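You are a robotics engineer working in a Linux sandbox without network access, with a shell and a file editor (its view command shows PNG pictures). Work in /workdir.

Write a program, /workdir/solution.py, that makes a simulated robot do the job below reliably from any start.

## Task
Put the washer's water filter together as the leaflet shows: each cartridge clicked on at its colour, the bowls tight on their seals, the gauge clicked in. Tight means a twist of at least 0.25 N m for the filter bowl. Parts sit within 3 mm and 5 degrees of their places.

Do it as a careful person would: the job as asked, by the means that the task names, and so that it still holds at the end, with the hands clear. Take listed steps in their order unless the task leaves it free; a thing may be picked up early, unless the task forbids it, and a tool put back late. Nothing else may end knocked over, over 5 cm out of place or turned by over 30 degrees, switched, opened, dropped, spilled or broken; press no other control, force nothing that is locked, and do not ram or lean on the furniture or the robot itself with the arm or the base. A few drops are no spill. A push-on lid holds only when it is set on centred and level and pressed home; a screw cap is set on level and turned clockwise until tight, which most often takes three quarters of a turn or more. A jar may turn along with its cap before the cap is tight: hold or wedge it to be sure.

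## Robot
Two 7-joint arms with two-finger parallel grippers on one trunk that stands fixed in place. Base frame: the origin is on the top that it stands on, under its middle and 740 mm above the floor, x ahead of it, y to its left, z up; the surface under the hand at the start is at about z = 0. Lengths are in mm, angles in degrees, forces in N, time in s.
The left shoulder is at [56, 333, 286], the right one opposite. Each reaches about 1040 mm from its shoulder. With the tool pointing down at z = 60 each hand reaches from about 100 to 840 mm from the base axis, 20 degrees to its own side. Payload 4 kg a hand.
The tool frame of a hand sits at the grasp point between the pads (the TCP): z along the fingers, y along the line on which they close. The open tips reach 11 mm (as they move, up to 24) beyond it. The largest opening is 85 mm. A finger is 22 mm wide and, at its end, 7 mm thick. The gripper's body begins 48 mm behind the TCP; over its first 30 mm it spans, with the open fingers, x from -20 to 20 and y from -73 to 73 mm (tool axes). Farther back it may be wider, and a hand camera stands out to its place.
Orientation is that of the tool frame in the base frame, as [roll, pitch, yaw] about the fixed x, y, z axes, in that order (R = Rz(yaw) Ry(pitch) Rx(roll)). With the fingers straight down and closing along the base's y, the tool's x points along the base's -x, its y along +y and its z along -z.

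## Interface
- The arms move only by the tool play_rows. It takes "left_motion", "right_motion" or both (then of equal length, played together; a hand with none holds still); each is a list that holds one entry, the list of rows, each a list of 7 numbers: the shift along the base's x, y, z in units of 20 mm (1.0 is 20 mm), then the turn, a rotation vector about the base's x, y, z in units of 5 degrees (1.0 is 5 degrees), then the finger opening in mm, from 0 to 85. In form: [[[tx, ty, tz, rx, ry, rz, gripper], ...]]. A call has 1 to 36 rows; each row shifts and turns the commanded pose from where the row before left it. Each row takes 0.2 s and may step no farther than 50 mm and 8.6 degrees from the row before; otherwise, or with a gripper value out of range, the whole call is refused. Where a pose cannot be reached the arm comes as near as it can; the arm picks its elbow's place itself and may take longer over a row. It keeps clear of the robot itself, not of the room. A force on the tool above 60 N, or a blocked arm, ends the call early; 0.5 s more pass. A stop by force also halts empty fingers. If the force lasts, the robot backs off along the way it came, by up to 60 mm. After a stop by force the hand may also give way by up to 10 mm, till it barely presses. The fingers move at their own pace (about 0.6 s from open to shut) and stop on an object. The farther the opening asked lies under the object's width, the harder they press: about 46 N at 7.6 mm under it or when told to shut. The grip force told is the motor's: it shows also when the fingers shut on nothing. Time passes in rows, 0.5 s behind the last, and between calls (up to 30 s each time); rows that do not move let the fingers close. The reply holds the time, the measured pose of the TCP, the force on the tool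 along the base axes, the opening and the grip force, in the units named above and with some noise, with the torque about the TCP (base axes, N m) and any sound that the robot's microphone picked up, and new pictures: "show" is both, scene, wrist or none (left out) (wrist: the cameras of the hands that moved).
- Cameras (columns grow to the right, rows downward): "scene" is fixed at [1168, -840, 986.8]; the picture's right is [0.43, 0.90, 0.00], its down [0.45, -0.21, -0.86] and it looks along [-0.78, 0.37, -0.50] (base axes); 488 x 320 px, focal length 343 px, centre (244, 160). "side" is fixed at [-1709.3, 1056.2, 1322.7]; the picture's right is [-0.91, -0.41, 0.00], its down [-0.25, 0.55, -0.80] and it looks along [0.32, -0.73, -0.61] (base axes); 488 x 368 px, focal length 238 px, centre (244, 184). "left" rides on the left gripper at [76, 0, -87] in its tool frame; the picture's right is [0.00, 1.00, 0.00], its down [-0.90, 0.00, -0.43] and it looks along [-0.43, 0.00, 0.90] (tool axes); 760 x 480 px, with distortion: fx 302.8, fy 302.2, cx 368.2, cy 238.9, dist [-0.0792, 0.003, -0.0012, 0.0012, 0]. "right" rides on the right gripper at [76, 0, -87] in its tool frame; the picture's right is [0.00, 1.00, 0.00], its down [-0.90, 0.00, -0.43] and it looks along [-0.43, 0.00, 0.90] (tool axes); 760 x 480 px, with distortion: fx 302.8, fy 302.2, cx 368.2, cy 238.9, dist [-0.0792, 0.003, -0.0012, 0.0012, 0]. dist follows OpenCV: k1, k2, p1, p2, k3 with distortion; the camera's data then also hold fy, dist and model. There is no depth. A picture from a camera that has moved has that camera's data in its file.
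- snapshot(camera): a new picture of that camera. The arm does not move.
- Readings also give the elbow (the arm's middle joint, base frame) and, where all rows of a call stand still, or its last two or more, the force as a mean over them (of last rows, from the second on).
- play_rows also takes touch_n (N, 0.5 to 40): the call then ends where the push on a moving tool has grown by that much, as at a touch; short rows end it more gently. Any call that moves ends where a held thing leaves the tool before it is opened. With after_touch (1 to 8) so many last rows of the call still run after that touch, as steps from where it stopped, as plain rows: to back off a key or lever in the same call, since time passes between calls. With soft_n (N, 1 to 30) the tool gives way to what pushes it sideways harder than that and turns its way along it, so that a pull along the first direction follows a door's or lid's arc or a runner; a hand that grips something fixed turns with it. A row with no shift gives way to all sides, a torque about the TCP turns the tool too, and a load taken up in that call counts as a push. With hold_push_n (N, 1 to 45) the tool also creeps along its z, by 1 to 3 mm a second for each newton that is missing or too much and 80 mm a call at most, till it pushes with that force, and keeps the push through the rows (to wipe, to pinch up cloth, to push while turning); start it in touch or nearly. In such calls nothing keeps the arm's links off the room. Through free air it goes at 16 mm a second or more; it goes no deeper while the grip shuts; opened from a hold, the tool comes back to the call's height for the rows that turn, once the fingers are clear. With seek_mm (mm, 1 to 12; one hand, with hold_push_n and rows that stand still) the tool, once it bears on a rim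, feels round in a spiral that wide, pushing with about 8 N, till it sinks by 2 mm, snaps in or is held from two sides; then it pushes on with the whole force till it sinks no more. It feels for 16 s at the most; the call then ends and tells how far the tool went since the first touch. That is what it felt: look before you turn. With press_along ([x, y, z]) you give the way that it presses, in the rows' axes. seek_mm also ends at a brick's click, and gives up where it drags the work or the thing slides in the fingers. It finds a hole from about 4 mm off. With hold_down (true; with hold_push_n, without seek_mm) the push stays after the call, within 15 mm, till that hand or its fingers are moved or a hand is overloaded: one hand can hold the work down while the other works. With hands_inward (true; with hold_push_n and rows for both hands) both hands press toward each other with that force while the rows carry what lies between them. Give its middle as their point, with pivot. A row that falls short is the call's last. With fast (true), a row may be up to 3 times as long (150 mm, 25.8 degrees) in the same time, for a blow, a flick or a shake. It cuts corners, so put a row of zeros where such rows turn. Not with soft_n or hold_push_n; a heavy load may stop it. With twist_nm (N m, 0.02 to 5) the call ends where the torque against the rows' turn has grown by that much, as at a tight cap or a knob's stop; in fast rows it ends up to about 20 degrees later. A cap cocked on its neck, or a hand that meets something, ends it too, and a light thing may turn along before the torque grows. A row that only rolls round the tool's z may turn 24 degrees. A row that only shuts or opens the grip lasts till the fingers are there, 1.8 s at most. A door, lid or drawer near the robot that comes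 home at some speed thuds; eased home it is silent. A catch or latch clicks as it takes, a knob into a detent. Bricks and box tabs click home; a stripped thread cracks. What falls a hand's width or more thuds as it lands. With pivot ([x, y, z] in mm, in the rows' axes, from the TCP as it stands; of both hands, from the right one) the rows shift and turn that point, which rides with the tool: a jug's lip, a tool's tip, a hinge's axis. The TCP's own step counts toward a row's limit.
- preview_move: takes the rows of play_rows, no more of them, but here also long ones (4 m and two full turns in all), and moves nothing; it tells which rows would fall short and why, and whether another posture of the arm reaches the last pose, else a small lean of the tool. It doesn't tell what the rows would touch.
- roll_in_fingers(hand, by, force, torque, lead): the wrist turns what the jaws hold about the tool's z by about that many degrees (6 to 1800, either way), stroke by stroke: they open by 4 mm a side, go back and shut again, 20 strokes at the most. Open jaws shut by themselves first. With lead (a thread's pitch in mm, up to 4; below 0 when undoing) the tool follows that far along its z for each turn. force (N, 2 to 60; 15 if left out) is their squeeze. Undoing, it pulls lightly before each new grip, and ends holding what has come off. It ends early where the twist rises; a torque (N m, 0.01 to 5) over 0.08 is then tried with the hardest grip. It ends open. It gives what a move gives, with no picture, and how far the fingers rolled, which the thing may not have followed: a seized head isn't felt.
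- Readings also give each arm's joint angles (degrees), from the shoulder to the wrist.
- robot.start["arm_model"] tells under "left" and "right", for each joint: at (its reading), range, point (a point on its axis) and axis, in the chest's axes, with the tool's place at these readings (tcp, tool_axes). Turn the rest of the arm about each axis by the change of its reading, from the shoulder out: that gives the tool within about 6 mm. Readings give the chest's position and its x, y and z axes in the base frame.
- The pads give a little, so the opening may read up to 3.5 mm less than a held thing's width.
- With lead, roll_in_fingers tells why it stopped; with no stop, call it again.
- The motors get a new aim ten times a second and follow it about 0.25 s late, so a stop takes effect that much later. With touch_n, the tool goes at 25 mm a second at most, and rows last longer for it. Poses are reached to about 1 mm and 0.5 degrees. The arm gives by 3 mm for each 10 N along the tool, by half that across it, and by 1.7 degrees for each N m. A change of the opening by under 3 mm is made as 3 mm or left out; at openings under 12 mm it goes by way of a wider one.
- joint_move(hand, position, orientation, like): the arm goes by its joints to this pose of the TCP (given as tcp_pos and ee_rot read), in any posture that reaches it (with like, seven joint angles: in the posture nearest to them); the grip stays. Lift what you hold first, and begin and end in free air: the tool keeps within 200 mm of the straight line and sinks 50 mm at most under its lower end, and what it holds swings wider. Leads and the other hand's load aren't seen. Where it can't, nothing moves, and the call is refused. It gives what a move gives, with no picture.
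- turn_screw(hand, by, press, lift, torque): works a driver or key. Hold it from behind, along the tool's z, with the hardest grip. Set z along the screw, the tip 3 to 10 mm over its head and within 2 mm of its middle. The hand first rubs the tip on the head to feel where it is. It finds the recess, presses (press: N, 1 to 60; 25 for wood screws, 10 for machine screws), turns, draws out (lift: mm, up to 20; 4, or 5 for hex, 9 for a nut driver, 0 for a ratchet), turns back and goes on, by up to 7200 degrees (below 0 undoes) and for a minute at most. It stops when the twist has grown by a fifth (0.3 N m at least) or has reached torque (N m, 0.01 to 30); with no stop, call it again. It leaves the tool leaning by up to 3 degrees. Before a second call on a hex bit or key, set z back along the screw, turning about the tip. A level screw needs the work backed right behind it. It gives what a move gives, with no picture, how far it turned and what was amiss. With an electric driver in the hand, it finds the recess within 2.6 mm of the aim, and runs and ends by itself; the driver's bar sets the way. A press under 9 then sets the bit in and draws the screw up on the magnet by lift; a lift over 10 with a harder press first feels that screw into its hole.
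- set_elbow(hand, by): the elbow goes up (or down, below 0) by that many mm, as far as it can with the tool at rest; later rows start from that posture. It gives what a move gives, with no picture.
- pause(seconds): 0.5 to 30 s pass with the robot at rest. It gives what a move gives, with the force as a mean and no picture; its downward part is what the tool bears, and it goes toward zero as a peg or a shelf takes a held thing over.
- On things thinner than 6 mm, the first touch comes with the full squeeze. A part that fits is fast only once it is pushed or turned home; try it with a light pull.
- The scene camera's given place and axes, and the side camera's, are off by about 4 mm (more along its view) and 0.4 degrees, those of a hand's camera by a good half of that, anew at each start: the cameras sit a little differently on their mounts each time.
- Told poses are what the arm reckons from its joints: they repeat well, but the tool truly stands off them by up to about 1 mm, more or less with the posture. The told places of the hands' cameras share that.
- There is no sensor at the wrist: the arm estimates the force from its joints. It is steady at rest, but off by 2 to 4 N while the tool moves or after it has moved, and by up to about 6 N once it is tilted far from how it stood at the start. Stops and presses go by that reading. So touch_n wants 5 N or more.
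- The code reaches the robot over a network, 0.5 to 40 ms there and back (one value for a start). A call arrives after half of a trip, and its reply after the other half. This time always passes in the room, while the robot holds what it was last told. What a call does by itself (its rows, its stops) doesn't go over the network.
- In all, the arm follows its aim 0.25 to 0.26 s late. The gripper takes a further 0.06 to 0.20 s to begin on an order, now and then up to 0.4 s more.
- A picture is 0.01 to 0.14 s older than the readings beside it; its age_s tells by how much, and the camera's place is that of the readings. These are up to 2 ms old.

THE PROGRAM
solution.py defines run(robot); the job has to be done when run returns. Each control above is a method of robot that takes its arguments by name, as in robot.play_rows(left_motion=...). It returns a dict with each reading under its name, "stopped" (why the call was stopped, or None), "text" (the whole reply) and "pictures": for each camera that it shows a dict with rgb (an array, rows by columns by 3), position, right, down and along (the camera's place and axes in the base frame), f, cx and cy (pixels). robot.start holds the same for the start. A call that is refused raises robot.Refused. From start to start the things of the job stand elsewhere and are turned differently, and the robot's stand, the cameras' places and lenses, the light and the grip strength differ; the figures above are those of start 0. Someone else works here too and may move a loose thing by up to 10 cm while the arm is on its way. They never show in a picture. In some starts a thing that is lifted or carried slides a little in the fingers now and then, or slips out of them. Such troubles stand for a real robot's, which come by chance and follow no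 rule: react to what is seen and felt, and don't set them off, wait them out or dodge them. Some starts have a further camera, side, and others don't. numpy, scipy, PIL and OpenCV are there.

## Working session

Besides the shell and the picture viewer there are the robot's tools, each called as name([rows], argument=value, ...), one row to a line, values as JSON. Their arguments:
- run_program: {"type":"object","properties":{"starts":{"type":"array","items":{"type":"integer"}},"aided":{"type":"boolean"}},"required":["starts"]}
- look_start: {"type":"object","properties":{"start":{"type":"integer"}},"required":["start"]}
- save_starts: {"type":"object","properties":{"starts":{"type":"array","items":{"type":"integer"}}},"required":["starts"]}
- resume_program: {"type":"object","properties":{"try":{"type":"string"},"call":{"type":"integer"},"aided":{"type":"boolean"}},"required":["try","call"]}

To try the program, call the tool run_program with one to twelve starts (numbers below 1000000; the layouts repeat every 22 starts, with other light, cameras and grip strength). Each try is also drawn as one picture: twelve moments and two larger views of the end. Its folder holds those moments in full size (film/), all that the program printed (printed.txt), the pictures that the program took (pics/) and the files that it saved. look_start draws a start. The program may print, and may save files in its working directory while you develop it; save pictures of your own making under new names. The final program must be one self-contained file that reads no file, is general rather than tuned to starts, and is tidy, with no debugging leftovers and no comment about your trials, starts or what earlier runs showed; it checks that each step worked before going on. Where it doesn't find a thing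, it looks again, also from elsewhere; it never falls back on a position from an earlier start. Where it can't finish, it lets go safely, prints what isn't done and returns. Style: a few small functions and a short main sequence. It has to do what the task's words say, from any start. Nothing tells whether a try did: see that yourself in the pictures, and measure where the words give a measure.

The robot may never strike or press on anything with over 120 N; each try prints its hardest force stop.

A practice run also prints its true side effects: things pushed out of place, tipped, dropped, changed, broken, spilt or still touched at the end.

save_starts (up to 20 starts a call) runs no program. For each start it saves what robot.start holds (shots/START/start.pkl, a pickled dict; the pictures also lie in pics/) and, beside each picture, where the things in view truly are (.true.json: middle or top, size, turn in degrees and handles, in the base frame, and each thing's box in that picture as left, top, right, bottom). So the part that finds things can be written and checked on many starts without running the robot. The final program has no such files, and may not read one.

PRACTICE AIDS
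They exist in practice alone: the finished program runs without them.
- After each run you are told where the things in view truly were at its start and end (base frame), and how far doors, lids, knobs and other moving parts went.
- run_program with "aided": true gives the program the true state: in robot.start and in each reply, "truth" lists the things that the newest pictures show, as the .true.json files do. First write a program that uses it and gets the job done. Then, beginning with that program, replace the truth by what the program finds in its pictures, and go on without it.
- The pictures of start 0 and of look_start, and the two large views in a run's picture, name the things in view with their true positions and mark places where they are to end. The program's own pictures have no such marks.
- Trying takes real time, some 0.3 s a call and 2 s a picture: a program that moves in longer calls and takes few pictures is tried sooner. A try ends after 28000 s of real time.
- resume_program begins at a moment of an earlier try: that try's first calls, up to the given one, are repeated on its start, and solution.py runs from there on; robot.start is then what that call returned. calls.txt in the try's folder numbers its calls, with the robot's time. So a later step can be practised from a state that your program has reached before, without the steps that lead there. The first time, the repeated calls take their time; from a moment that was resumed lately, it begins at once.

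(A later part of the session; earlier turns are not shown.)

```bash
cd /workdir && cat src/d_search.py src/e_arm.py src/f_motion.py
```

```text
# ---------------------------------------------------------------- finding things

CELL = 4
CORNER, CELLS = np.array([20.0, -760, 0]), (170, 356, 32)
CUES = ("red", "yellow", "wood", "dark", "white", "blue", "tint", "edges", "paper")


def ramp(value, low, high):
    return np.clip((value - low) / (high - low), 0, 1)


def table_tone(views):
    """The table's colour in one camera's pictures; all other colours are judged against it."""
    spots = lattice(range(100, 450, 10), range(-500, 450, 10), [0])
    tones = np.vstack([view.look_up(view.tones, spots)[view.look_up(view.clear, spots) == 1] for view in views])
    return np.median(tones - tones[:, 1:2], 0) + np.median(tones[:, 1])


def cue_maps(view, table):
    tones = view.tones - table
    light = tones[..., 1]
    warm, cool = tones[..., 0] - light, tones[..., 2] - light
    colour = np.hypot(warm - 0.05, cool)
    bright = cv2.morphologyEx(tones[..., 0] - 2 * np.maximum(colour - 0.1, 0), cv2.MORPH_TOPHAT, np.ones((71, 71)))
    tint = cv2.morphologyEx(tones[..., 0], cv2.MORPH_BLACKHAT, np.ones((101, 101)))
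    slope = np.hypot(*np.gradient(light))
    return np.dstack([ramp(tones @ RED, 0.15, 0.45), ramp(tones @ YELLOW, 0.45, 0.75), ramp(warm - cool, 0.2, 0.4),
                      ramp(-light - 1.5 * colour, 0.3, 0.65),
                      ramp(bright, 0.05, 0.3) * ramp(colour, 0.25, 0.12) * ramp(light, -0.1, 0.2),
                      ramp(tones @ BLUE, 0.2, 0.5), ramp(tint, 0.1, 0.3), cv2.blur(ramp(slope, 0.015, 0.05), (3, 3)),
                      ramp(warm, 0.02, 0.065) * ramp(warm, 0.22, 0.16)])


def cell_points():
    return np.float32(CORNER + CELL * np.moveaxis(np.indices(CELLS, np.float32), 0, -1))


def cue_volumes(views):
    """For each cue and each cell of the room above the table: in what share of the pictures it shows there."""
    points, total = cell_points(), np.zeros(CELLS + (len(CUES) + 1,), np.float32)
    for view in views:
        table = table_tone([other for other in views if other.mount is view.mount])
        maps = np.float32(np.dstack([cue_maps(view, table), np.ones_like(view.clear)]) * view.clear[..., None])
        total += view.look_up(maps, points)
    return {cue: total[..., i] / np.maximum(total[..., -1], 3) for i, cue in enumerate(CUES)}


def tube(radius, heights, count=8):
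    return np.vstack([radius * spokes(count) + height * UP for height in heights])


def lying(step):
    return frame(heading(np.arange(0, 360, step)), UP)


def patterns(kind):
    """How a thing shows in the volumes: its stances, their heights and (cue, weight, points) terms."""
    upright = np.eye(3)[None]
    if kind == "head":
        body = np.vstack([lattice((-116, -42, 42, 116), (-28, -12, 12, 27), [36]), NECKS + [0, -28, 36]])
        rest = np.vstack([lattice((-128, 128), (-40, 25), [36]), lattice(range(-100, 101, 40), (-58, 46), [36]),
                          NECKS + LABEL + 14 * X, NECKS + LABEL - 14 * X])
        return [(turn(UP, np.arange(0, 360, 3)), (0, 0), [("blue", 1, body), ("blue", -1, rest),
                                                          ("wood", 0.2, PORT + tube(7, [22], 4))])]
    if kind == "leaflet":
        margins = np.vstack([lattice([10], range(-200, 201, 40), [0]), lattice((35, 60, 85, 110), (-203, 203), [0])])
        beside = lattice((10, 40, 70, 100), (-235, -218, 218, 235), [0])
        return [(turn(UP, np.arange(-36, 37, 2)), (0, 0), [("paper", 1, margins @ PAGE.T), ("paper", -1, beside @ PAGE.T),
                                                          ("paper", -1, lattice([-8], range(-200, 201, 50), [0]))])]
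    if kind == "ring":
        tilted = frame(UP + np.vstack([[0, 0, 0], 0.35 * spokes(6), 0.9 * spokes(8)]), Y)
        return [(tilted, (0, 60), [("red", 1, tube(25.5, [0], 16)), ("red", -0.5, tube(14, [0])), ("red", -0.5, tube(36, [0]))])]
    if kind == "gauge":
        leaning = frame(UP + 1.3 * spokes(12), UP)
        dial = [("white", 1, tube(10, [15])), ("white", -1, tube(26, [15], 12))]
        stem = [("yellow", 1, tube(2, (-12, -6, 0), 3)), ("yellow", -1, tube(14, (-10, 9))), ("tint", 0.3, tube(13, [9]))]
        return [(np.vstack([upright, leaning]), (12, 60), dial), (upright * [1, -1, -1], (16, 28), stem),
                *((stances, (16, 56), stem) for stances in np.split(lying(15), 8))]
    cue, (radius, half) = {"sediment": "white", "carbon": "dark", "resin": "yellow", "bowl": "tint"}[kind], SIZES[kind]
    along = np.linspace(7 - half, half - 7, 5)
    flanks = np.vstack([lattice((-radius - 9, radius + 9), [0], along), lattice((-8, 8), [0], (-half - 11, half + 11))])
    body = [(cue, 1, lattice((7 - radius, radius - 7), [0], along)), (cue, -1, flanks)]
    standing = (upright, (half, half + 50), [(cue, 1, tube(radius - 7, along[::2], 4)), (cue, -1, tube(radius + 10, along[::2], 6))])
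    if kind != "bowl":
        return [standing, (lying(12)[:15], (radius, radius + 50), body)]
    collar = [("blue", 1, tube(26, [-38], 12)), ("blue", -0.5, tube(24, (-58, -18), 6))]
    return [standing] + [(lying(12), (24, 76), collar + [(cue, share * weight, points) for _, weight, points in body])
                         for share in (0.3, 1.5)]


def match_pattern(volumes, stances, heights, terms):
    """For each place on the table: the best score of the pattern, and its stance and height."""
    pad = int(max(norm(points).max() for _, _, points in terms) / CELL) + 2
    padded = {cue: np.pad(np.moveaxis(volumes[cue], 2, 0), pad, "edge") for cue, _, _ in terms}
    low, high = np.array(heights) // CELL

    def mean(volume, points):
        cells = np.int32(np.round(points / CELL)) + pad
        return sum(volume[z + low:z + high + 1, x:x + CELLS[0], y:y + CELLS[1]] for x, y, z in cells) / len(cells)

    best, chosen, level = np.zeros((3,) + CELLS[:2])
    for index, stance in enumerate(stances):
        score = sum(weight * mean(padded[cue], points @ stance.T) for cue, weight, points in terms)
        better = score.max(0) > best
        best[better], chosen[better], level[better] = score[:, better].max(0), index, score[:, better].argmax(0) + low
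    return best, np.int32(chosen), level


def candidates(kind, volumes, taken):
    """The likeliest poses of a thing outside of the taken solids; match holds the pattern's score."""
    found, count = [], 3 + (45 if kind in SIZES else 3) // len(patterns(kind))
    for stances, heights, terms in patterns(kind):
        best, chosen, level = match_pattern(volumes, stances, heights, terms)
        peaks = np.argwhere((best == ndimage.maximum_filter(best, 7)) & (best > 0.12))
        things = [Thing(kind, CORNER + CELL * np.array([x, y, level[x, y]]), stances[chosen[x, y]], best[x, y]) for x, y in peaks]
        things = [thing for thing in things if all(solid.distance(thing.centre) > 0 for solid in taken)]
        found += sorted(things, key=lambda thing: -thing.match)[:count]
    return found


def refine(thing, views, spread, tries, basis=np.eye(3)):
    """Fit again from nearby poses, as one fit may stop at the wrong edges."""
    rng = np.random.default_rng(0)
    for jolt in rng.normal(size=(tries, 6)) * spread * 0.6:
        other = fit(thing.moved(basis @ jolt[:3], basis @ jolt[3:]), views, spread, basis)
        thing = max(thing, other, key=lambda one: one.match)
    return thing


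def search(kind, views, volumes, count=1, taken=(), spread=FREE):
    """The best distinct finds of a kind, judged by their colours and their outline together."""
    def merit(score, thing):
        return thing.match + 0.2 * score + (min(thing.lowest + 4, 0) / 20 if kind in SIZES else 0)

    rough = [(guess.match, fit(guess, views, spread)) for guess in candidates(kind, volumes, taken)]
    rough = sorted(rough, key=lambda pair: -merit(*pair))[:3 * count + 1]
    fine, found = [(score, refine(thing, views, spread, 5)) for score, thing in rough], []
    for _, thing in sorted(fine, key=lambda pair: -merit(*pair)):
        if all(norm(thing.centre - other.centre) > 30 and norm(thing.foot - other.foot) > 25 for other in found):
            found.append(thing)
        if len(found) == count:
            break
    return found


def mean_tone(points, views):
    """The log RGB of a patch in each picture that shows all of it."""
    return np.array([view.look_up(view.tones, points).mean(0) for view in views if view.look_up(view.clear, points).min() == 1])


def label_order(head, views):
    """The kind of cartridge for each neck, by the colours of the labels: orange, white and black."""
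    patches = [head.at(neck + LABEL + lattice(range(-24, 25, 4), (-4, 0, 4), [0])) for neck in NECKS]
    tones = np.array([np.median(mean_tone(patch, views), 0) for patch in patches])
    orange = (tones @ YELLOW).argmax()
    white = np.where(np.arange(3) == orange, -np.inf, tones @ LIGHT).argmax()
    return ["resin" if i == orange else "sediment" if i == white else "carbon" for i in range(3)]


def hole_shade(cartridge, views):
    """How much darker the middle of the end that goes down is than its rim, or None where no picture tells."""
    shades = []
    for view in views:
        if angle_between(view.eye - cartridge.foot, -cartridge.axis) < 68:
            rim, middle = (mean_tone(cartridge.at(tube(radius, [-39], 12)), [view]) for radius in (11.5, 2.5))
            if len(rim) and len(middle):
                shades.append((rim - middle)[0] @ LIGHT)
    return np.median(shades) if shades else None


def table_sides(volumes):
    """Where the table ends on the right and on the left."""
    lines, ys = volumes["edges"][20:-20, :, 0].mean(0), CORNER[1] + CELL * np.arange(CELLS[1])
    return [ys[(lines * (side * ys > 420)).argmax()] for side in (-1, 1)]


def laundry(volumes, taken):
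    """The heap of blue cloth on the table, as the widest drum that fits into it."""
    spots = cell_points()[:, :, 5]
    cloth = (volumes["blue"][:, :, 5] > 0.4) & (clearance(spots[..., None, :] + 40 * UP, 0, taken) > 10)
    room = CELL * ndimage.distance_transform_edt(np.pad(ndimage.binary_closing(cloth, iterations=2), 1))[1:-1, 1:-1]
    widest = np.unravel_index(room.argmax(), room.shape)
    return [Cylinder(spots[widest] * [1, 1, 0], UP, room.max(), 90)] if room.max() > 55 else []


def clearings(volumes, taken):
    """Spots on the table with nothing but bare table around them."""
    busy = (volumes["edges"][:, :, 0] > 0.45) | (volumes["wood"][:, :, 2] > 0.4) | (volumes["blue"][:, :, 2] > 0.4)
    room, spots = CELL * ndimage.distance_transform_edt(~busy)[::8, ::8], cell_points()[::8, ::8, 0]
    return np.float64(spots[(room > 48) & (clearance(spots[..., None, :] + 99 * UP, 0, taken) > 70) & (spots[..., 0] < 560)])


# ---------------------------------------------------------------- the robot's body

CAMERA_AT = np.array([76.0, 0, -87])
MAST = [Cylinder(np.array([0.0, 0, 50]), UP, 62, 60), Box(np.array([-30.0, 0, 90]), np.eye(3), (90, 35, 30)),
        Rod(np.array([-30.0, 0, 100]), np.array([-115.0, 0, 900]), 30)]
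DRYING_RACK = Box(np.array([720.0, 340, 900]), np.eye(3), (490, 120, 240))
ROOM = np.array([[-260, -780, -100], [760, 780, 900]])


def tip_reach(opening):
    """How far the fingertips stand out beyond the TCP; they swing on an arc."""
    return np.sqrt(57.15 ** 2 - (opening / 2 - 5.2) ** 2) - 32.8


def finger_balls(opening):
    """Balls (x, y, z, radius in the tool frame) that fill the two fingers."""
    balls = [(x, 4, 4, 4) for x in (-7, 0, 7)]
    balls += [(x, out, depth, radius) for x in (-5, 5) for out, depth, radius in
              ((6, 11, 6), (7, 19, 7), (7, 28, 7), (9, 37, 9), (21, 47, 12), (8, 52, 12))]
    return np.array([(x, side * (opening / 2 + out), tip_reach(opening) - depth, radius)
                     for side in (-1, 1) for x, out, depth, radius in balls])


def body_balls(opening):
    """Balls that fill the gripper's linkage, its housing and its camera, with a margin."""
    balls = [(0, side * y, z, radius) for side in (-1, 1) for y, z, radius in
             ((34 + opening / 3, -50, 19), (52, -72, 21), (50, -90, 22), (22, -70, 23))]
    balls += [(x, y, -61, 13) for x in (-9, 9) for y in (-11, 11)]
    balls += [(0, 0, -102, 44), (0, 0, -140, 50), (-40, 0, -94, 22), (-40, 0, -114, 22),
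              (50, 0, -106, 18), (78, -12, -94, 24), (78, 12, -94, 24), (62, -25, -155, 27), (62, 25, -155, 27)]
    return np.array(balls, float)


def hand_balls(opening):
    return np.vstack([finger_balls(opening), body_balls(opening)])


def mask_balls(opening):
    """Balls that cover what the hand hides of its own camera's picture."""
    linkage = [(x, side * y, z, radius) for x in (-8, 8) for side in (-1, 1) for y, z, radius in
               ((25 + opening * 0.45, -45, 11), (42 + opening / 5, -58, 12), (54, -72, 14), (10 + opening / 3, -52, 12))]
    palm = [(x, y, z, 13) for x, z in ((8, -58), (20, -74)) for y in (-24, -8, 8, 24)]
    return np.vstack([finger_balls(opening) + [0, 0, 0, 2], linkage, palm])


def euler_zyz(turns, sign):
    middle = sign * np.arccos(np.clip(turns[..., 2, 2], -1, 1))
    first = np.arctan2(sign * turns[..., 1, 2], sign * turns[..., 0, 2])
    last = np.arctan2(sign * turns[..., 2, 1], -sign * turns[..., 2, 0])
    return np.degrees(np.stack([first, middle, last], -1))


class Chain:
    """Kinematics of one arm. Every method takes arrays of postures or poses."""

    def __init__(self, start, side):
        model, chest = start["arm_model"][side], np.array(start["chest axes"])
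        self.at, self.limits = np.array(model["at"]), np.array(model["range"])
        self.points = np.array(model["point"]) @ chest + start["chest position"]
        self.axes = unit(np.array(model["axis"]) @ chest)
        self.tcp, self.tool = read_pose(start, side)
        points, axes, tcp, tool = self.forward(np.zeros(7))
        self.base = frame(UP, axes[1])
        self.signs = np.sign([axes[j] @ self.base[:, 1 if j % 2 else 2] for j in range(7)])
        self.shoulder = np.r_[points[0, :2], points[1, 2]]
        self.upper, self.fore, self.hand = np.diff([points[1, 2], points[3, 2], points[5, 2], tcp[2]])
        self.flange = self.base.T @ tool
        self.column = Rod(self.shoulder * [1, 1, 0], self.shoulder, 55)

    def forward(self, joints):
        """Joint points, joint axes, TCP and tool frame."""
        total, shift, points, axes = np.eye(3), np.zeros(joints.shape[:-1] + (3,)), [], []
        for j in range(7):
            points.append(total @ self.points[j] + shift)
            total = total @ turn(self.axes[j], joints[..., j] - self.at[j])
            axes.append(total @ self.axes[j])
            shift = points[-1] - total @ self.points[j]
        return np.stack(points, -2), np.stack(axes, -2), total @ self.tcp + shift, total @ self.tool

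    def follow(self, joints, place, tool):
        """The least change of posture that reaches a pose, and how far it still falls short."""
        for step in range(5):
            points, axes, tcp, now = self.forward(joints)
            error = np.concatenate([(place - tcp) / 300, np.radians(rotvec(tool @ flipped(now)))], -1)
            if step == 4:
                return joints, 300 * norm(error)
            rates = np.concatenate([np.cross(axes, tcp[..., None, :] - points) / 300, axes], -1)
            pull = np.linalg.solve(flipped(rates) @ rates + 1e-4 * np.eye(6), error[..., None])
            joints = joints + np.clip(np.degrees(rates @ pull)[..., 0], -20, 20)

    def postures(self, places, tools, swivels=range(-80, 81, 20)):
        """Elbow-up postures that face the poses, as (index of the pose, joint angles)."""
        reach = (places - self.hand * tools[:, :, 2] - self.shoulder) @ self.base
        bend = (dot(reach, reach) - self.upper ** 2 - self.fore ** 2) / (2 * self.upper * self.fore)
        index = np.flatnonzero(np.abs(bend) < 0.99)
        bend, line = np.degrees(np.arccos(bend[index])), unit(reach[index])
        inner = self.upper * UP + self.fore * turn(Y, bend) @ UP
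        level = unit(np.cross(UP, line))
        found = []
        for swivel, lean in product(np.radians(swivels), (1, -1)):
            hinge = np.cos(swivel) * level + np.sin(swivel) * np.cross(line, level)
            upper = frame(line, hinge) @ flipped(frame(inner, Y))
            rest = flipped(self.base @ upper @ turn(Y, bend)) @ tools[index] @ self.flange.T
            found.append(np.c_[euler_zyz(upper, lean), bend, euler_zyz(rest, 1)] * self.signs)
        index, joints = np.tile(index, len(found)), np.vstack(found)
        keep = (self.slack(joints) > 0) & (np.abs(joints[:, 2]) < 110) & (joints[:, 1] > -25)
        return index[keep], joints[keep]

    def slack(self, joints):
        """Degrees left to the nearest joint limit; the stretched elbow counts as one."""
        room = np.minimum(joints - self.limits[:, 0], self.limits[:, 1] - joints)
        return np.minimum(room.min(-1), np.abs(joints[..., 3]) - 12)

    def rods(self, joints):
        points, _, tcp, tool = self.forward(joints)
        camera = tcp + tool @ CAMERA_AT
        return [self.column, Rod(points[1], points[3], 62),
                Rod(points[3], points[5], 58), Rod(points[5], tcp, 60), Rod(points[6], camera, 40)]

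    def balls(self, joints, on_tool):
        """Centres and radii of balls that fill the links, followed by those that ride on the tool."""
        points, _, tcp, tool = self.forward(joints)
        path = np.concatenate([points[..., [1, 3, 5], :], (tcp - 170 * tool[..., 2])[..., None, :]], -2)
        shares = np.linspace(0.2, 1, 5)[:, None]
        links = [path[..., [j], :] + shares * (path[..., [j + 1], :] - path[..., [j], :]) for j in range(3)]
        centres = np.concatenate(links + [tcp[..., None, :] + on_tool[:, :3] @ flipped(tool)], -2)
        return centres, np.r_[np.repeat([62, 56, 50], 5), on_tool[:, 3]]

    def freedom(self, centres, radii):
        """Least gap that these balls keep to the arm's own column and upper arm, and to the bounds of the room."""
        own = (self.column.distance(centres) - radii)[..., 6:].min(-1)
        upper = (norm(centres[..., 13:, None, :] - centres[..., None, :4, :]).min(-1) - radii[13:] - 50).min(-1)
        walls = (np.minimum(centres - ROOM[0], ROOM[1] - centres).min(-1) - radii).min(-1)
        return np.minimum(np.minimum(own, upper), walls)

    def clearance(self, joints, solids, on_tool):
        centres, radii = self.balls(joints, on_tool)
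        return np.minimum(clearance(centres, radii, solids), self.freedom(centres, radii))


def read_pose(reply, side):
    turned = Rotation.from_euler("xyz", reply[side + "_ee_rot"], degrees=True)
    return np.array(reply[side + "_tcp_pos"], float), turned.as_matrix()


# ---------------------------------------------------------------- moving an arm

JOINT_WEIGHTS = np.array([1, 1.3, 1, 1, 0.6, 0.7, 0.3])
DOWN = np.diag([-1.0, 1.0, -1.0])


class Router:
    """Finds a way by the joints between two postures that keeps clear of the solids, with the tool within bounds."""

    def __init__(self, limb, ends, solids, balls, bounds, rng):
        self.limb, self.ends, self.solids, self.balls, self.rng = limb, np.array(ends), solids, balls, rng
        self.gaps, self.slack = limb.clearance(self.ends, solids, balls) - 3, min(limb.slack(self.ends).min(), 5)
        places = limb.forward(self.ends)[2]
        self.bounds = span(np.minimum(bounds[0], places.min(0) - 40), np.maximum(bounds[1], places.max(0) + 40))

    def allowed(self, joints):
        """Which postures are free. Near its ends a way may be as narrow as they are."""
        away = norm((joints[:, None] - self.ends) * JOINT_WEIGHTS)
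        wanted = np.minimum((self.gaps + np.maximum(away - 12, 0) / 2).min(-1), 20)
        free = (self.limb.slack(joints) >= self.slack) & (self.bounds.distance(self.limb.forward(joints)[2]) < 0)
        return free & (self.limb.clearance(joints, self.solids, self.balls) > wanted)

    def is_free(self, first, last):
        return self.allowed(np.linspace(first, last, int(np.abs(last - first).max() / 3) + 2)).all()

    def stations(self):
        """The two ends, followed by free postures between them and by free ones that point the tool down."""
        places = self.bounds.centre + self.rng.uniform(-1, 1, (300, 3)) * self.bounds.half
        upright = self.limb.postures(places, np.tile(DOWN, (300, 1, 1)))[1]
        upright[:, 6] = self.ends[:, 6].mean()
        shares = np.clip(self.rng.uniform(-0.4, 1.4, (500, 1)), 0, 1)
        scatter = self.rng.normal(size=(500, 7)) * self.rng.uniform(3, 25, (500, 1))
        joints = np.vstack([upright, self.ends[0] + shares * (self.ends[1] - self.ends[0]) + scatter])
        return np.vstack([self.ends, joints[self.allowed(joints)]])

    def shortest(self, stations):
        """The shortest chain of stations; only the links that come into question are checked."""
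        lengths, checked = cdist(stations * JOINT_WEIGHTS, stations * JOINT_WEIGHTS) ** 1.5, set()
        near = lengths.argsort(1).argsort(1) < 16
        lengths *= near | near.T
        while True:
            onward, path = dijkstra(lengths, indices=1, return_predecessors=True)[1], [0]
            if onward[0] < 0:
                raise Setback("no free way for the arm")
            while path[-1] != 1:
                path.append(onward[path[-1]])
            links = set(zip(path, path[1:]))
            blocked = [(i, j) for i, j in links - checked if not self.is_free(stations[i], stations[j])]
            if not blocked:
                return list(stations[path])
            checked |= links
            for i, j in blocked:
                lengths[i, j] = lengths[j, i] = 0

    def route(self):
        if self.is_free(*self.ends):
            return [self.ends[1]]
        rest = self.shortest(self.stations())
        route = [rest.pop(0)]
        while rest:
            skip = next((i for i in range(len(rest) - 1, 0, -1) if self.is_free(route[-1], rest[i])), 0)
            route, rest = route + [rest[skip]], rest[skip + 1:]
        return route[1:]


class Arm:
    """One arm with its gripper and its camera. held is the part in the fingers, in the tool's frame."""

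    def __init__(self, robot, side):
        self.robot, self.side, self.chain = robot, side, Chain(robot.start, side)
        self.mount, self.opening, self.held, self.parked = np.zeros(6), 85, None, False
        self.read(robot.start)
        self.free_height, self.up, self.misses = self.place[2], UP, []

    def read(self, reply):
        self.place, self.tool = read_pose(reply, self.side)
        self.joints, self.width, self.squeeze, self.torque = (
            np.array(reply[f"{self.side}_{name}"]) for name in ("joint angles", "width", "gripper_force", "ft_torque"))
        self.stopped, self.text = reply.get("stopped"), reply.get("text", "")

    def call(self, control, **arguments):
        try:
            self.read(control(**arguments))
        except self.robot.Refused as refusal:
            raise Setback(f"refused: {refusal}") from None
        if self.held and (self.width < 2 or "left the tool" in (self.stopped or "")):
            kind, self.held = self.held.kind, None
            raise Setback(f"the {kind} slipped out of the fingers")

    @property
    def part(self):
        """The held part in the base frame."""
        return replace(self.held, centre=self.place + self.tool @ self.held.centre, axes=self.tool @ self.held.axes)

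    def hold(self, part):
        self.held = replace(part, centre=(part.centre - self.place) @ self.tool, axes=self.tool.T @ part.axes)

    def balls(self):
        return np.vstack([hand_balls(self.width)] + ([self.held.balls()] if self.held else []))

    def foreign(self, solids):
        return [solid for solid in solids if solid is not self.chain.column]

    def view(self):
        picture, balls = self.robot.snapshot(camera=self.side)["pictures"][self.side], mask_balls(self.width)
        return View(picture, self.mount, np.c_[self.place + balls[:, :3] @ self.tool.T, balls[:, 3]])

    def play(self, shift, swing, count, **options):
        """Shift and turn the tool in so many equal rows."""
        row = [float(value) for value in (*shift / count / 20, *swing / count / 5, self.opening)]
        self.call(self.robot.play_rows, **{self.side + "_motion": [[row] * count]}, **options)

    def stay(self, count=2, **options):
        self.play(np.zeros(3), np.zeros(3), count, **options)

    def roll(self, angle, step, **options):
        """Turn the upright tool about its own axis."""
        self.play(np.zeros(3), angle * UP, int(abs(angle) / step) + 1, **options)

    def grip(self, opening):
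        self.opening = opening
        self.stay()

    def let_go(self, opening):
        self.held = None
        self.grip(min(opening, 85))

    def move(self, place, tool=None, step=25, **options):
        """Go straight to a pose."""
        shift, swing = place - self.place, np.zeros(3) if tool is None else rotvec(tool @ self.tool.T)
        self.play(shift, swing, int(np.clip(np.ceil(max(norm(shift) / step, norm(swing) / 8)), 1, 36)), **options)

    def settle(self, place, tool=None, within=0.7):
        """Go straight to a pose through free air and take out what the arm misses it by."""
        for _ in range(3):
            self.move(place, tool, **({"touch_n": 12} if place[2] < self.place[2] - 8 else {}))
            if self.stopped:
                raise Setback(self.stopped)
            if norm(place - self.place) < within:
                return
        if norm(place - self.place) > within + 3:
            raise Setback("the arm does not reach its aim")

    def lower(self, place, tool=None, touch=7):
        """Go down to a place till something is touched; gives how far above it the tool ends."""
        for _ in range(2):
            self.move(place, tool, step=5, touch_n=touch)
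            if not self.stopped or self.place[2] - place[2] < 10:
                break
        return self.place[2] - place[2]

    def rise(self):
        """Go back up the way the tool came down, to the height where the last travel ended."""
        if self.place[2] < self.free_height - 5:
            self.settle(self.place + (self.free_height - self.place[2]) * self.up / self.up[2], within=6)

    def travel(self, goal, solids, bounds, rng):
        """Go by the joints to a posture. After a refusal the hops are shorter and the bounds wider."""
        balls = self.balls()
        for attempt in range(4):
            router = Router(self.chain, [self.joints, goal], solids, balls, bounds + 60 * attempt * np.array([[-1], [1]]), rng)
            try:
                for joints in router.route():
                    for share in np.arange(np.abs(joints - self.joints)[:6].max() // (45 / (1 + attempt)) + 1, 0, -1):
                        self.swing_to(self.joints + (joints - self.joints) / share)
                return
            except Setback:
                if attempt == 3 or self.stopped or len(balls) != len(self.balls()):
                    raise

    def swing_to(self, joints):
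        place, tool = self.chain.forward(joints)[2:]
        self.call(self.robot.joint_move, hand=self.side, position=place.tolist(), like=joints.tolist(),
                  orientation=Rotation.from_matrix(tool).as_euler("xyz", degrees=True).tolist())
        self.free_height, self.up = self.place[2], UP
        if self.stopped or np.abs(self.joints - joints).max() > 30:
            raise Setback(self.stopped or "the arm took another posture")
```

```bash
cd /workdir && cat src/g_plan.py src/h_scene.py
```

```text
# ---------------------------------------------------------------- choosing grasps and postures

SPINS = turn(UP, np.arange(0, 360, 15))
RISE = 110
WRIST_BALLS = body_balls(85)[12:]


@dataclass
class Grasps:
    """Poses of the tool in a part's frame, how undesirable each is, and the opening with which it comes."""
    places: np.ndarray
    tools: np.ndarray
    costs: np.ndarray
    openings: np.ndarray

    def around(self, thing):
        """Every grasp at every spin about the thing's axis, in the base frame."""
        axes = frame(thing.axis, UP if thing.lies else Y) @ SPINS
        return thing.centre + apply(axes, self.places[:, None]), axes @ self.tools[:, None]


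@dataclass(eq=False)
class Way:
    """A pose of an arm's tool, and the posture from which the tool comes straight down to it."""
    cost: float
    arm: Arm
    place: np.ndarray
    tool: np.ndarray
    opening: float
    hover: np.ndarray


def grasps_of(kind):
    """Rings are taken by their wall and the other parts across their axis, leaning by some angle from it."""
    radius, half = SIZES[kind]
    if kind == "ring":
        rows = [(25.5 * X, tip_reach(6) - 2.3 - lean / 20, frame(turn(Y, lean) @ -UP, side * X), lean, 16)
                for lean, side in product((0, 8, 15, 22), (1, -1))]
    else:
        rows, heights = [], {"gauge": [8.5], "bowl": (8, 22, 33)}.get(kind, (8, 22))
        for lean, side, height, depth, spare in product((0, 15, 30, 45, 55, 65, 80, 130), (1, -1), heights, (0, 7, 14, 19), (14, 7)):
            cost = lean / 10 + 8 * (side < 0 and lean > 20) + (14 - spare) + 8 * (height > 22)
            cost += depth / 2 * (kind != "gauge" or lean > 20)
            behind = (half - height) * abs(np.cos(np.radians(lean))) - depth
            if (depth < 15 or lean < 20) and behind < min(26, 42 - radius * np.sin(np.radians(lean))):
                rows.append(((height if lean < 90 or kind == "gauge" else -height) * UP, depth,
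                             frame(turn(Y, -lean) @ -UP, side * Y), cost, 2 * radius + spare))
        if kind in CARTRIDGES:
            rows += [(0 * UP, 3, frame(X, side * UP), 10, 85) for side in (1, -1)]
    points, depths, tools, costs, openings = map(np.array, zip(*rows))
    return Grasps(points - depths[:, None] * tools[:, :, 2], tools, costs, openings)


def held_grasp(arm, opening):
    tool = arm.held.axes.T
    return Grasps(-(tool @ arm.held.centre)[None], tool[None], np.zeros(1), np.array([opening]))


def lowest_point(places, tools, balls):
    return places[..., 2] + (tools[..., 2, :] @ balls[:, :3].T - balls[:, 3]).min(-1)


def way_up(tools):
    """The steepest direction that is square to the closing line; along it the open fingers slip past a part."""
    return unit(UP - tools[..., 2:, 1] * tools[..., 1])


def crowding(places, tools, balls, solids, floor, rise):
    """How near the hand comes to the solids on its way down to the poses; infinite where it would meet one."""
    costs = np.where(lowest_point(places, tools, balls) > floor, 0.0, np.inf)
    for lifts in ([0], [lift for lift in (0, 8, 17, 28, 42, 60, 85, 110) if lift <= rise]):
        free = np.isfinite(costs)
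        centres = places[free][:, None] + balls[:, :3] @ flipped(tools[free])
        path = np.array(lifts)[:, None] * way_up(tools[free])[:, None]
        centres, costs[free] = np.float32(centres[:, None] + path[:, :, None]), 0
        for solid in solids:
            near = solid.distance(centres[:, 0]).min(-1) < rise + 70 if len(lifts) > 1 else slice(None)
            gaps = np.full(len(centres), 99.0)
            gaps[near] = (solid.distance(centres[near]) - balls[:, 3]).min((1, 2))
            costs[free] += np.where(gaps > 0, 40 * np.exp(-np.abs(gaps) / 5), np.inf)
    return costs


def strain(arm, joints, solids):
    """How near a posture is to the joints' limits, and its links to the solids."""
    centres, radii = arm.chain.balls(joints, WRIST_BALLS)
    slack, gap = arm.chain.slack(joints), np.minimum(arm.chain.freedom(centres, radii),
                                                     clearance(centres[..., :15, :], radii[:15], solids))
    return np.where((slack > 4) & (gap > 0), 25 * np.exp(-np.abs(slack) / 8) + 30 * np.exp(-np.abs(gap) / 15), np.inf)


def misgiving(arm, places, tools):
    """How much the poses resemble those with which this arm has had a setback."""
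    return sum(15 * np.exp(10 * (np.abs(tools[..., 1] @ way.tool[:, 1]) + tools[..., 2] @ way.tool[:, 2] - 2)
                           - norm(places - way.place) / 40) for way in arm.misses)


def cheapest_of_each(groups, costs, count):
    order = np.lexsort((costs, groups))
    rank = np.arange(len(order)) - np.searchsorted(groups[order], groups[order])
    return order[(rank < count) & np.isfinite(costs[order])]


def find_ways(arms, places, tools, openings, solids, floor=2, rise=RISE):
    """For each arm and each row of poses, the cheapest way to one pose of that row."""
    costs, floor = np.zeros(places.shape[:2]), np.broadcast_to(floor, places.shape[:2])
    for opening in set(openings):
        rows = np.equal(openings, opening)
        costs[rows] = crowding(places[rows], tools[rows], hand_balls(opening), solids, floor[rows], rise)
    rows = np.nonzero(np.isfinite(costs))[0]
    places, tools, costs, ways = *(values[np.isfinite(costs)] for values in (places, tools, costs)), {}
    costs, hovers = costs + angle_between(tools[..., 2], -UP) / 12, places + rise * way_up(tools)
    for arm in arms:
        others = arm.foreign(solids)
        index, joints = arm.chain.postures(places, tools)
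        total = (costs + misgiving(arm, places, tools))[index] + norm((joints - arm.joints) * JOINT_WEIGHTS) / 25
        keep = cheapest_of_each(rows[index], total + 25 * np.exp(-arm.chain.slack(joints) / 8), 60)
        index, total, joints = index[keep], total[keep] + strain(arm, joints[keep], others), joints[keep]
        keep = cheapest_of_each(rows[index], total, 8)
        index, (hover, miss) = index[keep], arm.chain.follow(joints[keep], hovers[index[keep]], tools[index[keep]])
        total = np.where(miss < 1, total[keep] + strain(arm, hover, others) / 2, np.inf)
        for i in cheapest_of_each(rows[index], total, 1):
            row = rows[index[i]]
            ways[arm.side, row] = Way(total[i], arm, places[index[i]], tools[index[i]], openings[row], hover[i])
    return ways


def cheapest(ways, purpose):
    ways = list(ways)
    if not ways:
        raise Setback(f"no arm can {purpose}")
    return min(ways, key=lambda way: way.cost)


# ---------------------------------------------------------------- the scene

UNSURVEYED = [span((0, -700, -30), (600, 700, 130)), span((530, -700, 0), (730, 700, 270))]
TABLE_END = span((590, -900, -99), (900, 900, 99))
LOW_THINGS = span((60, -700, -30), (700, 700, 85))
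OUTLOOKS = {"left": [(300, 400, 0), (290, 230, 0), (250, 50, 0), (330, 50, 180), (350, 230, 180), (350, 400, 180)],
            "right": [(290, -480, 0), (280, -300, 0), (250, -110, 0), (330, -110, 180), (350, -300, 180), (350, -480, 180)]}
LEAST_MATCH = {"head": 0.5, "leaflet": 0.55, "ring": 0.5, "bowl": 0.5, "gauge": 0.62, **dict.fromkeys(CARTRIDGES, 0.6)}
SEAT_HEIGHT = {"ring": 38, "bowl": 85, "gauge": 29.5, **dict.fromkeys(CARTRIDGES, 75)}


@dataclass(eq=False)
class Step:
    kind: str
    spot: np.ndarray
    placed: bool = False
    clicked: bool = False
    done: bool = False

    def seat(self, head, above=0):
        return Thing(self.kind, head.at(self.spot) + (SEAT_HEIGHT[self.kind] + above) * UP, head.axes)


class Scene:
    """What is known of the table, and the two arms that move about over it."""

    def __init__(self, robot):
        self.arms = [Arm(robot, side) for side in OUTLOOKS]
        self.rng, self.surveys = np.random.default_rng(0), 0
        self.head, self.views, self.loose, self.phases, self.last_way = None, [], [], [], None
        self.table_sides, self.leaflet, self.standing, self.cloth = (-800, 460), [], UNSURVEYED, []
        self.rails, self.stirred = np.zeros(3), False

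    def room(self):
        return MAST + [DRYING_RACK] + ironing_solids(self.table_sides[1]) + [arm.chain.column for arm in self.arms]

    def fitted(self, without=None):
        return [step.seat(self.head, 0 if step.done else 4) for step in chain(*self.phases) if step.placed and step is not without]

    def solids(self, without=None, give=0):
        """Everything that is in the way. Loose parts and cloth may be brushed by so many mm."""
        fitted = [part.solid() for part in self.fitted(without)]
        loose = [part.solid(give) for part in self.loose if part is not without]
        cloth = [replace(heap, radius=heap.radius - 4 * give) for heap in self.cloth]
        return self.room() + self.standing + (head_solids(self.head) if self.head else []) + fitted + loose + cloth

    def open_steps(self):
        return next(filter(None, ([step for step in phase if not step.done] for phase in self.phases)), [])

    def undone(self):
        return [step.kind for step in chain(*self.phases) if not step.done] if self.phases else ["everything"]

    def other(self, arm):
        return self.arms[arm is self.arms[0]]

    def travel(self, arm, goal):
        """A held part is carried low and over the table."""
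        other, (right, left) = self.other(arm), self.table_sides
        bounds = [(120, right + 100, 0), (500, left - 100, 300)] if arm.held else [(50, -700, 0), (560, 640, 430)]
        arm.parked = False
        arm.travel(goal, arm.foreign(self.solids()) + [LOW_THINGS] + other.chain.rods(other.joints), np.array(bounds), self.rng)

    def park(self, arm, rods=()):
        """Take an arm to its own side, away from the rods and the other arm, with its elbow low if the rack is there."""
        other, outward = self.other(arm), np.sign(arm.chain.shoulder[1])
        spots = lattice((-40, 120, 280, 400, 480), outward * np.array([400, 480, 560, 630]), (220, 290, 380))
        joints = arm.chain.postures(np.repeat(spots, 4, 0), np.tile(SPINS[::6] @ DOWN, (len(spots), 1, 1)))[1]
        room = arm.chain.clearance(joints, arm.foreign(self.solids()), body_balls(85))
        gap = clearance(*arm.chain.balls(joints, WRIST_BALLS), [*rods, *other.chain.rods(other.joints)])
        ducked = arm.chain.forward(joints)[0][:, 3, 2] < DRYING_RACK.centre[2] - DRYING_RACK.half[2] - 85
        costs = 100 * np.exp(-gap / 40) + 200 * np.exp(-room / 12) + 25 * np.exp(-arm.chain.slack(joints) / 8)
        costs += norm((joints - arm.joints) * JOINT_WEIGHTS) / 25 - 12 * ducked * (outward > 0)
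        self.travel(arm, joints[costs.argmin()])
        arm.parked = True

    def go(self, way):
        """Bring the way's arm to where it hovers, with the other arm out of its way."""
        self.last_way, other, rods = way, self.other(way.arm), way.arm.chain.rods(way.hover)
        if not other.parked or clearance(*other.chain.balls(other.joints, WRIST_BALLS), rods) < 60:
            self.park(other, rods)
        if way.opening != way.arm.opening and not way.arm.held:
            way.arm.grip(way.opening)
        self.travel(way.arm, way.hover)
        way.arm.up = way_up(way.tool)
        return way.arm

    def uncovered(self, head, views, held=None):
        """The pictures without the parts that hide the head."""
        covers = [step.seat(head, 4) for step in chain(*self.phases[1:]) if step.placed]
        balls = [ball for thing in covers + ([held] if held and held.kind != "ring" else []) for ball in thing.balls()]
        return [view.without(balls) for view in views]

    def find_head(self, views, volumes):
        heads = search("head", views, volumes, spread=FLAT)
        if not self.phases:
            return [calibrate(head, views, [arm.mount for arm in self.arms]) for head in heads]
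        heads = [(head, self.uncovered(head, views)) for head in heads + [self.head]]
        return [refine(fit(head, bare, FLAT), bare, FLAT, 3) for head, bare in heads]

    def measure_head(self, views, held=None):
        """Follow the head, which is loose and may have shifted."""
        views = self.uncovered(self.head, views, held)
        head = fit(self.head, views, (3, 3, 1e-3, 1e-3, 1e-3, 1), reaches=(4, 3, 2, 2, 1.5))
        if head.match < 0.7:
            shifted = refine(head, views, np.array((10, 10, 1e-3, 1e-3, 1e-3, 3)), 12)
            head = shifted if shifted.match > max(head.match + 0.2, 0.75) else head
        if head.match > 0.55:
            self.head = head
        elif head.match < 0.3 and sum(len(trace(head, view, 2)[0]) for view in views) > 70:
            raise Setback("the head is not where it was")

    def look_round(self):
        """Pictures of the whole table; every further round takes them from other places."""
        self.standing, self.loose, self.views, self.stirred = UNSURVEYED + self.leaflet, [], [], False
        for arm in self.arms:
            for x, y, yaw in OUTLOOKS[arm.side] + self.rng.uniform(-1, 1, (6, 3)) * [45, 60, 30] * (self.surveys > 0):
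                places, tools = np.array([[[x, y, 250], [x + 40, y, 280]]]), np.array([[turn(UP, yaw) @ DOWN] * 2])
                for way in find_ways([arm], places, tools, [85], self.solids(), rise=0).values():
                    self.views.append(self.go(way).view())
        self.surveys += 1

    def find_leaflet(self, views, volumes):
        for guess in candidates("leaflet", volumes, [TABLE_END])[:1]:
            leaflet = fit(guess, views, (4, 3, 1e-3, 1e-3, 1e-3, 1.5))
            if guess.match > 0.45 and leaflet.match > LEAST_MATCH["leaflet"]:
                self.leaflet = leaflet_solids(leaflet)
        if self.leaflet:
            self.standing = self.leaflet
        elif self.surveys < 3:
            raise Setback("the leaflet was not found")

    def survey(self):
        self.look_round()
        self.read_table(self.views)

    def read_table(self, views):
        head = max(self.find_head(views, cue_volumes(views)), key=lambda head: head.match, default=None)
        if not head or head.match < LEAST_MATCH["head"]:
            raise Setback("the head was not found")
        self.head = head
        views = [view.without([ball for part in self.fitted() for ball in part.balls()]) for view in views]
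        volumes = cue_volumes(views)
        if not self.phases:
            self.table_sides = table_sides(volumes)
            self.phases = [[Step(kind, neck) for kind, neck in zip(kinds, NECKS)]
                           for kinds in (["ring"] * 3, label_order(head, views), ["bowl"] * 3)] + [[Step("gauge", PORT)]]
        self.find_leaflet(views, volumes)
        beyond = [span((-900, self.table_sides[1], -99), (900, 2000, 900)), span((-900, -2000, -99), (900, self.table_sides[0], 900))]
        self.cloth = laundry(volumes, self.standing + [around_head(head)]) or self.cloth
        self.clearings = clearings(volumes, beyond)
        self.find_parts(views, volumes, self.room() + self.standing + self.cloth + beyond)
        row = [part.centre for part in self.loose if on_rails(part)]
        if len(row) > 1 and not self.rails.any():
            self.rails = unit(row[1] - row[0])

    def find_parts(self, views, volumes, taken):
        """Look for all parts that are still wanted. One that is on its seat already counts as placed."""
        steps = [step for step in chain(*self.phases) if not step.placed]
        for kind in dict.fromkeys(step.kind for step in steps):
            wanted = [step for step in steps if step.kind == kind]
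            for part in search(kind, views, volumes, len(wanted), taken + head_solids(self.head) * (kind != "ring")):
                seats = [step for step in wanted if step in self.open_steps() and stands_on(part, step.seat(self.head))]
                if part.match > LEAST_MATCH[kind] and seats:
                    seats[0].placed = True
                elif part.match > LEAST_MATCH[kind]:
                    self.loose.append(levelled(part))


def on_rails(part):
    return part.kind == "ring" and part.axis[2] > 0.99 and abs(part.lowest - RAIL_TOP) < 3


def stands_on(part, seat):
    if part.kind == "ring":
        return norm(part.centre - seat.centre) < 22
    return norm(part.centre - seat.centre) < 13 and abs(part.axis[2]) > 0.98


def levelled(part):
    """A part that nearly lies or stands on its support does so exactly; a ring has no wrong way up."""
    part = part.reversed() if part.kind == "ring" and part.axis[2] < 0 else part
    for axis in (UP, -UP, unit(part.axis * [1, 1, 0])):
        if angle_between(part.axis, axis) < (6 if axis[2] else 3.5) and axis.any():
            return replace(part, axes=frame(axis, part.axes[:, 1]))
    return part
```

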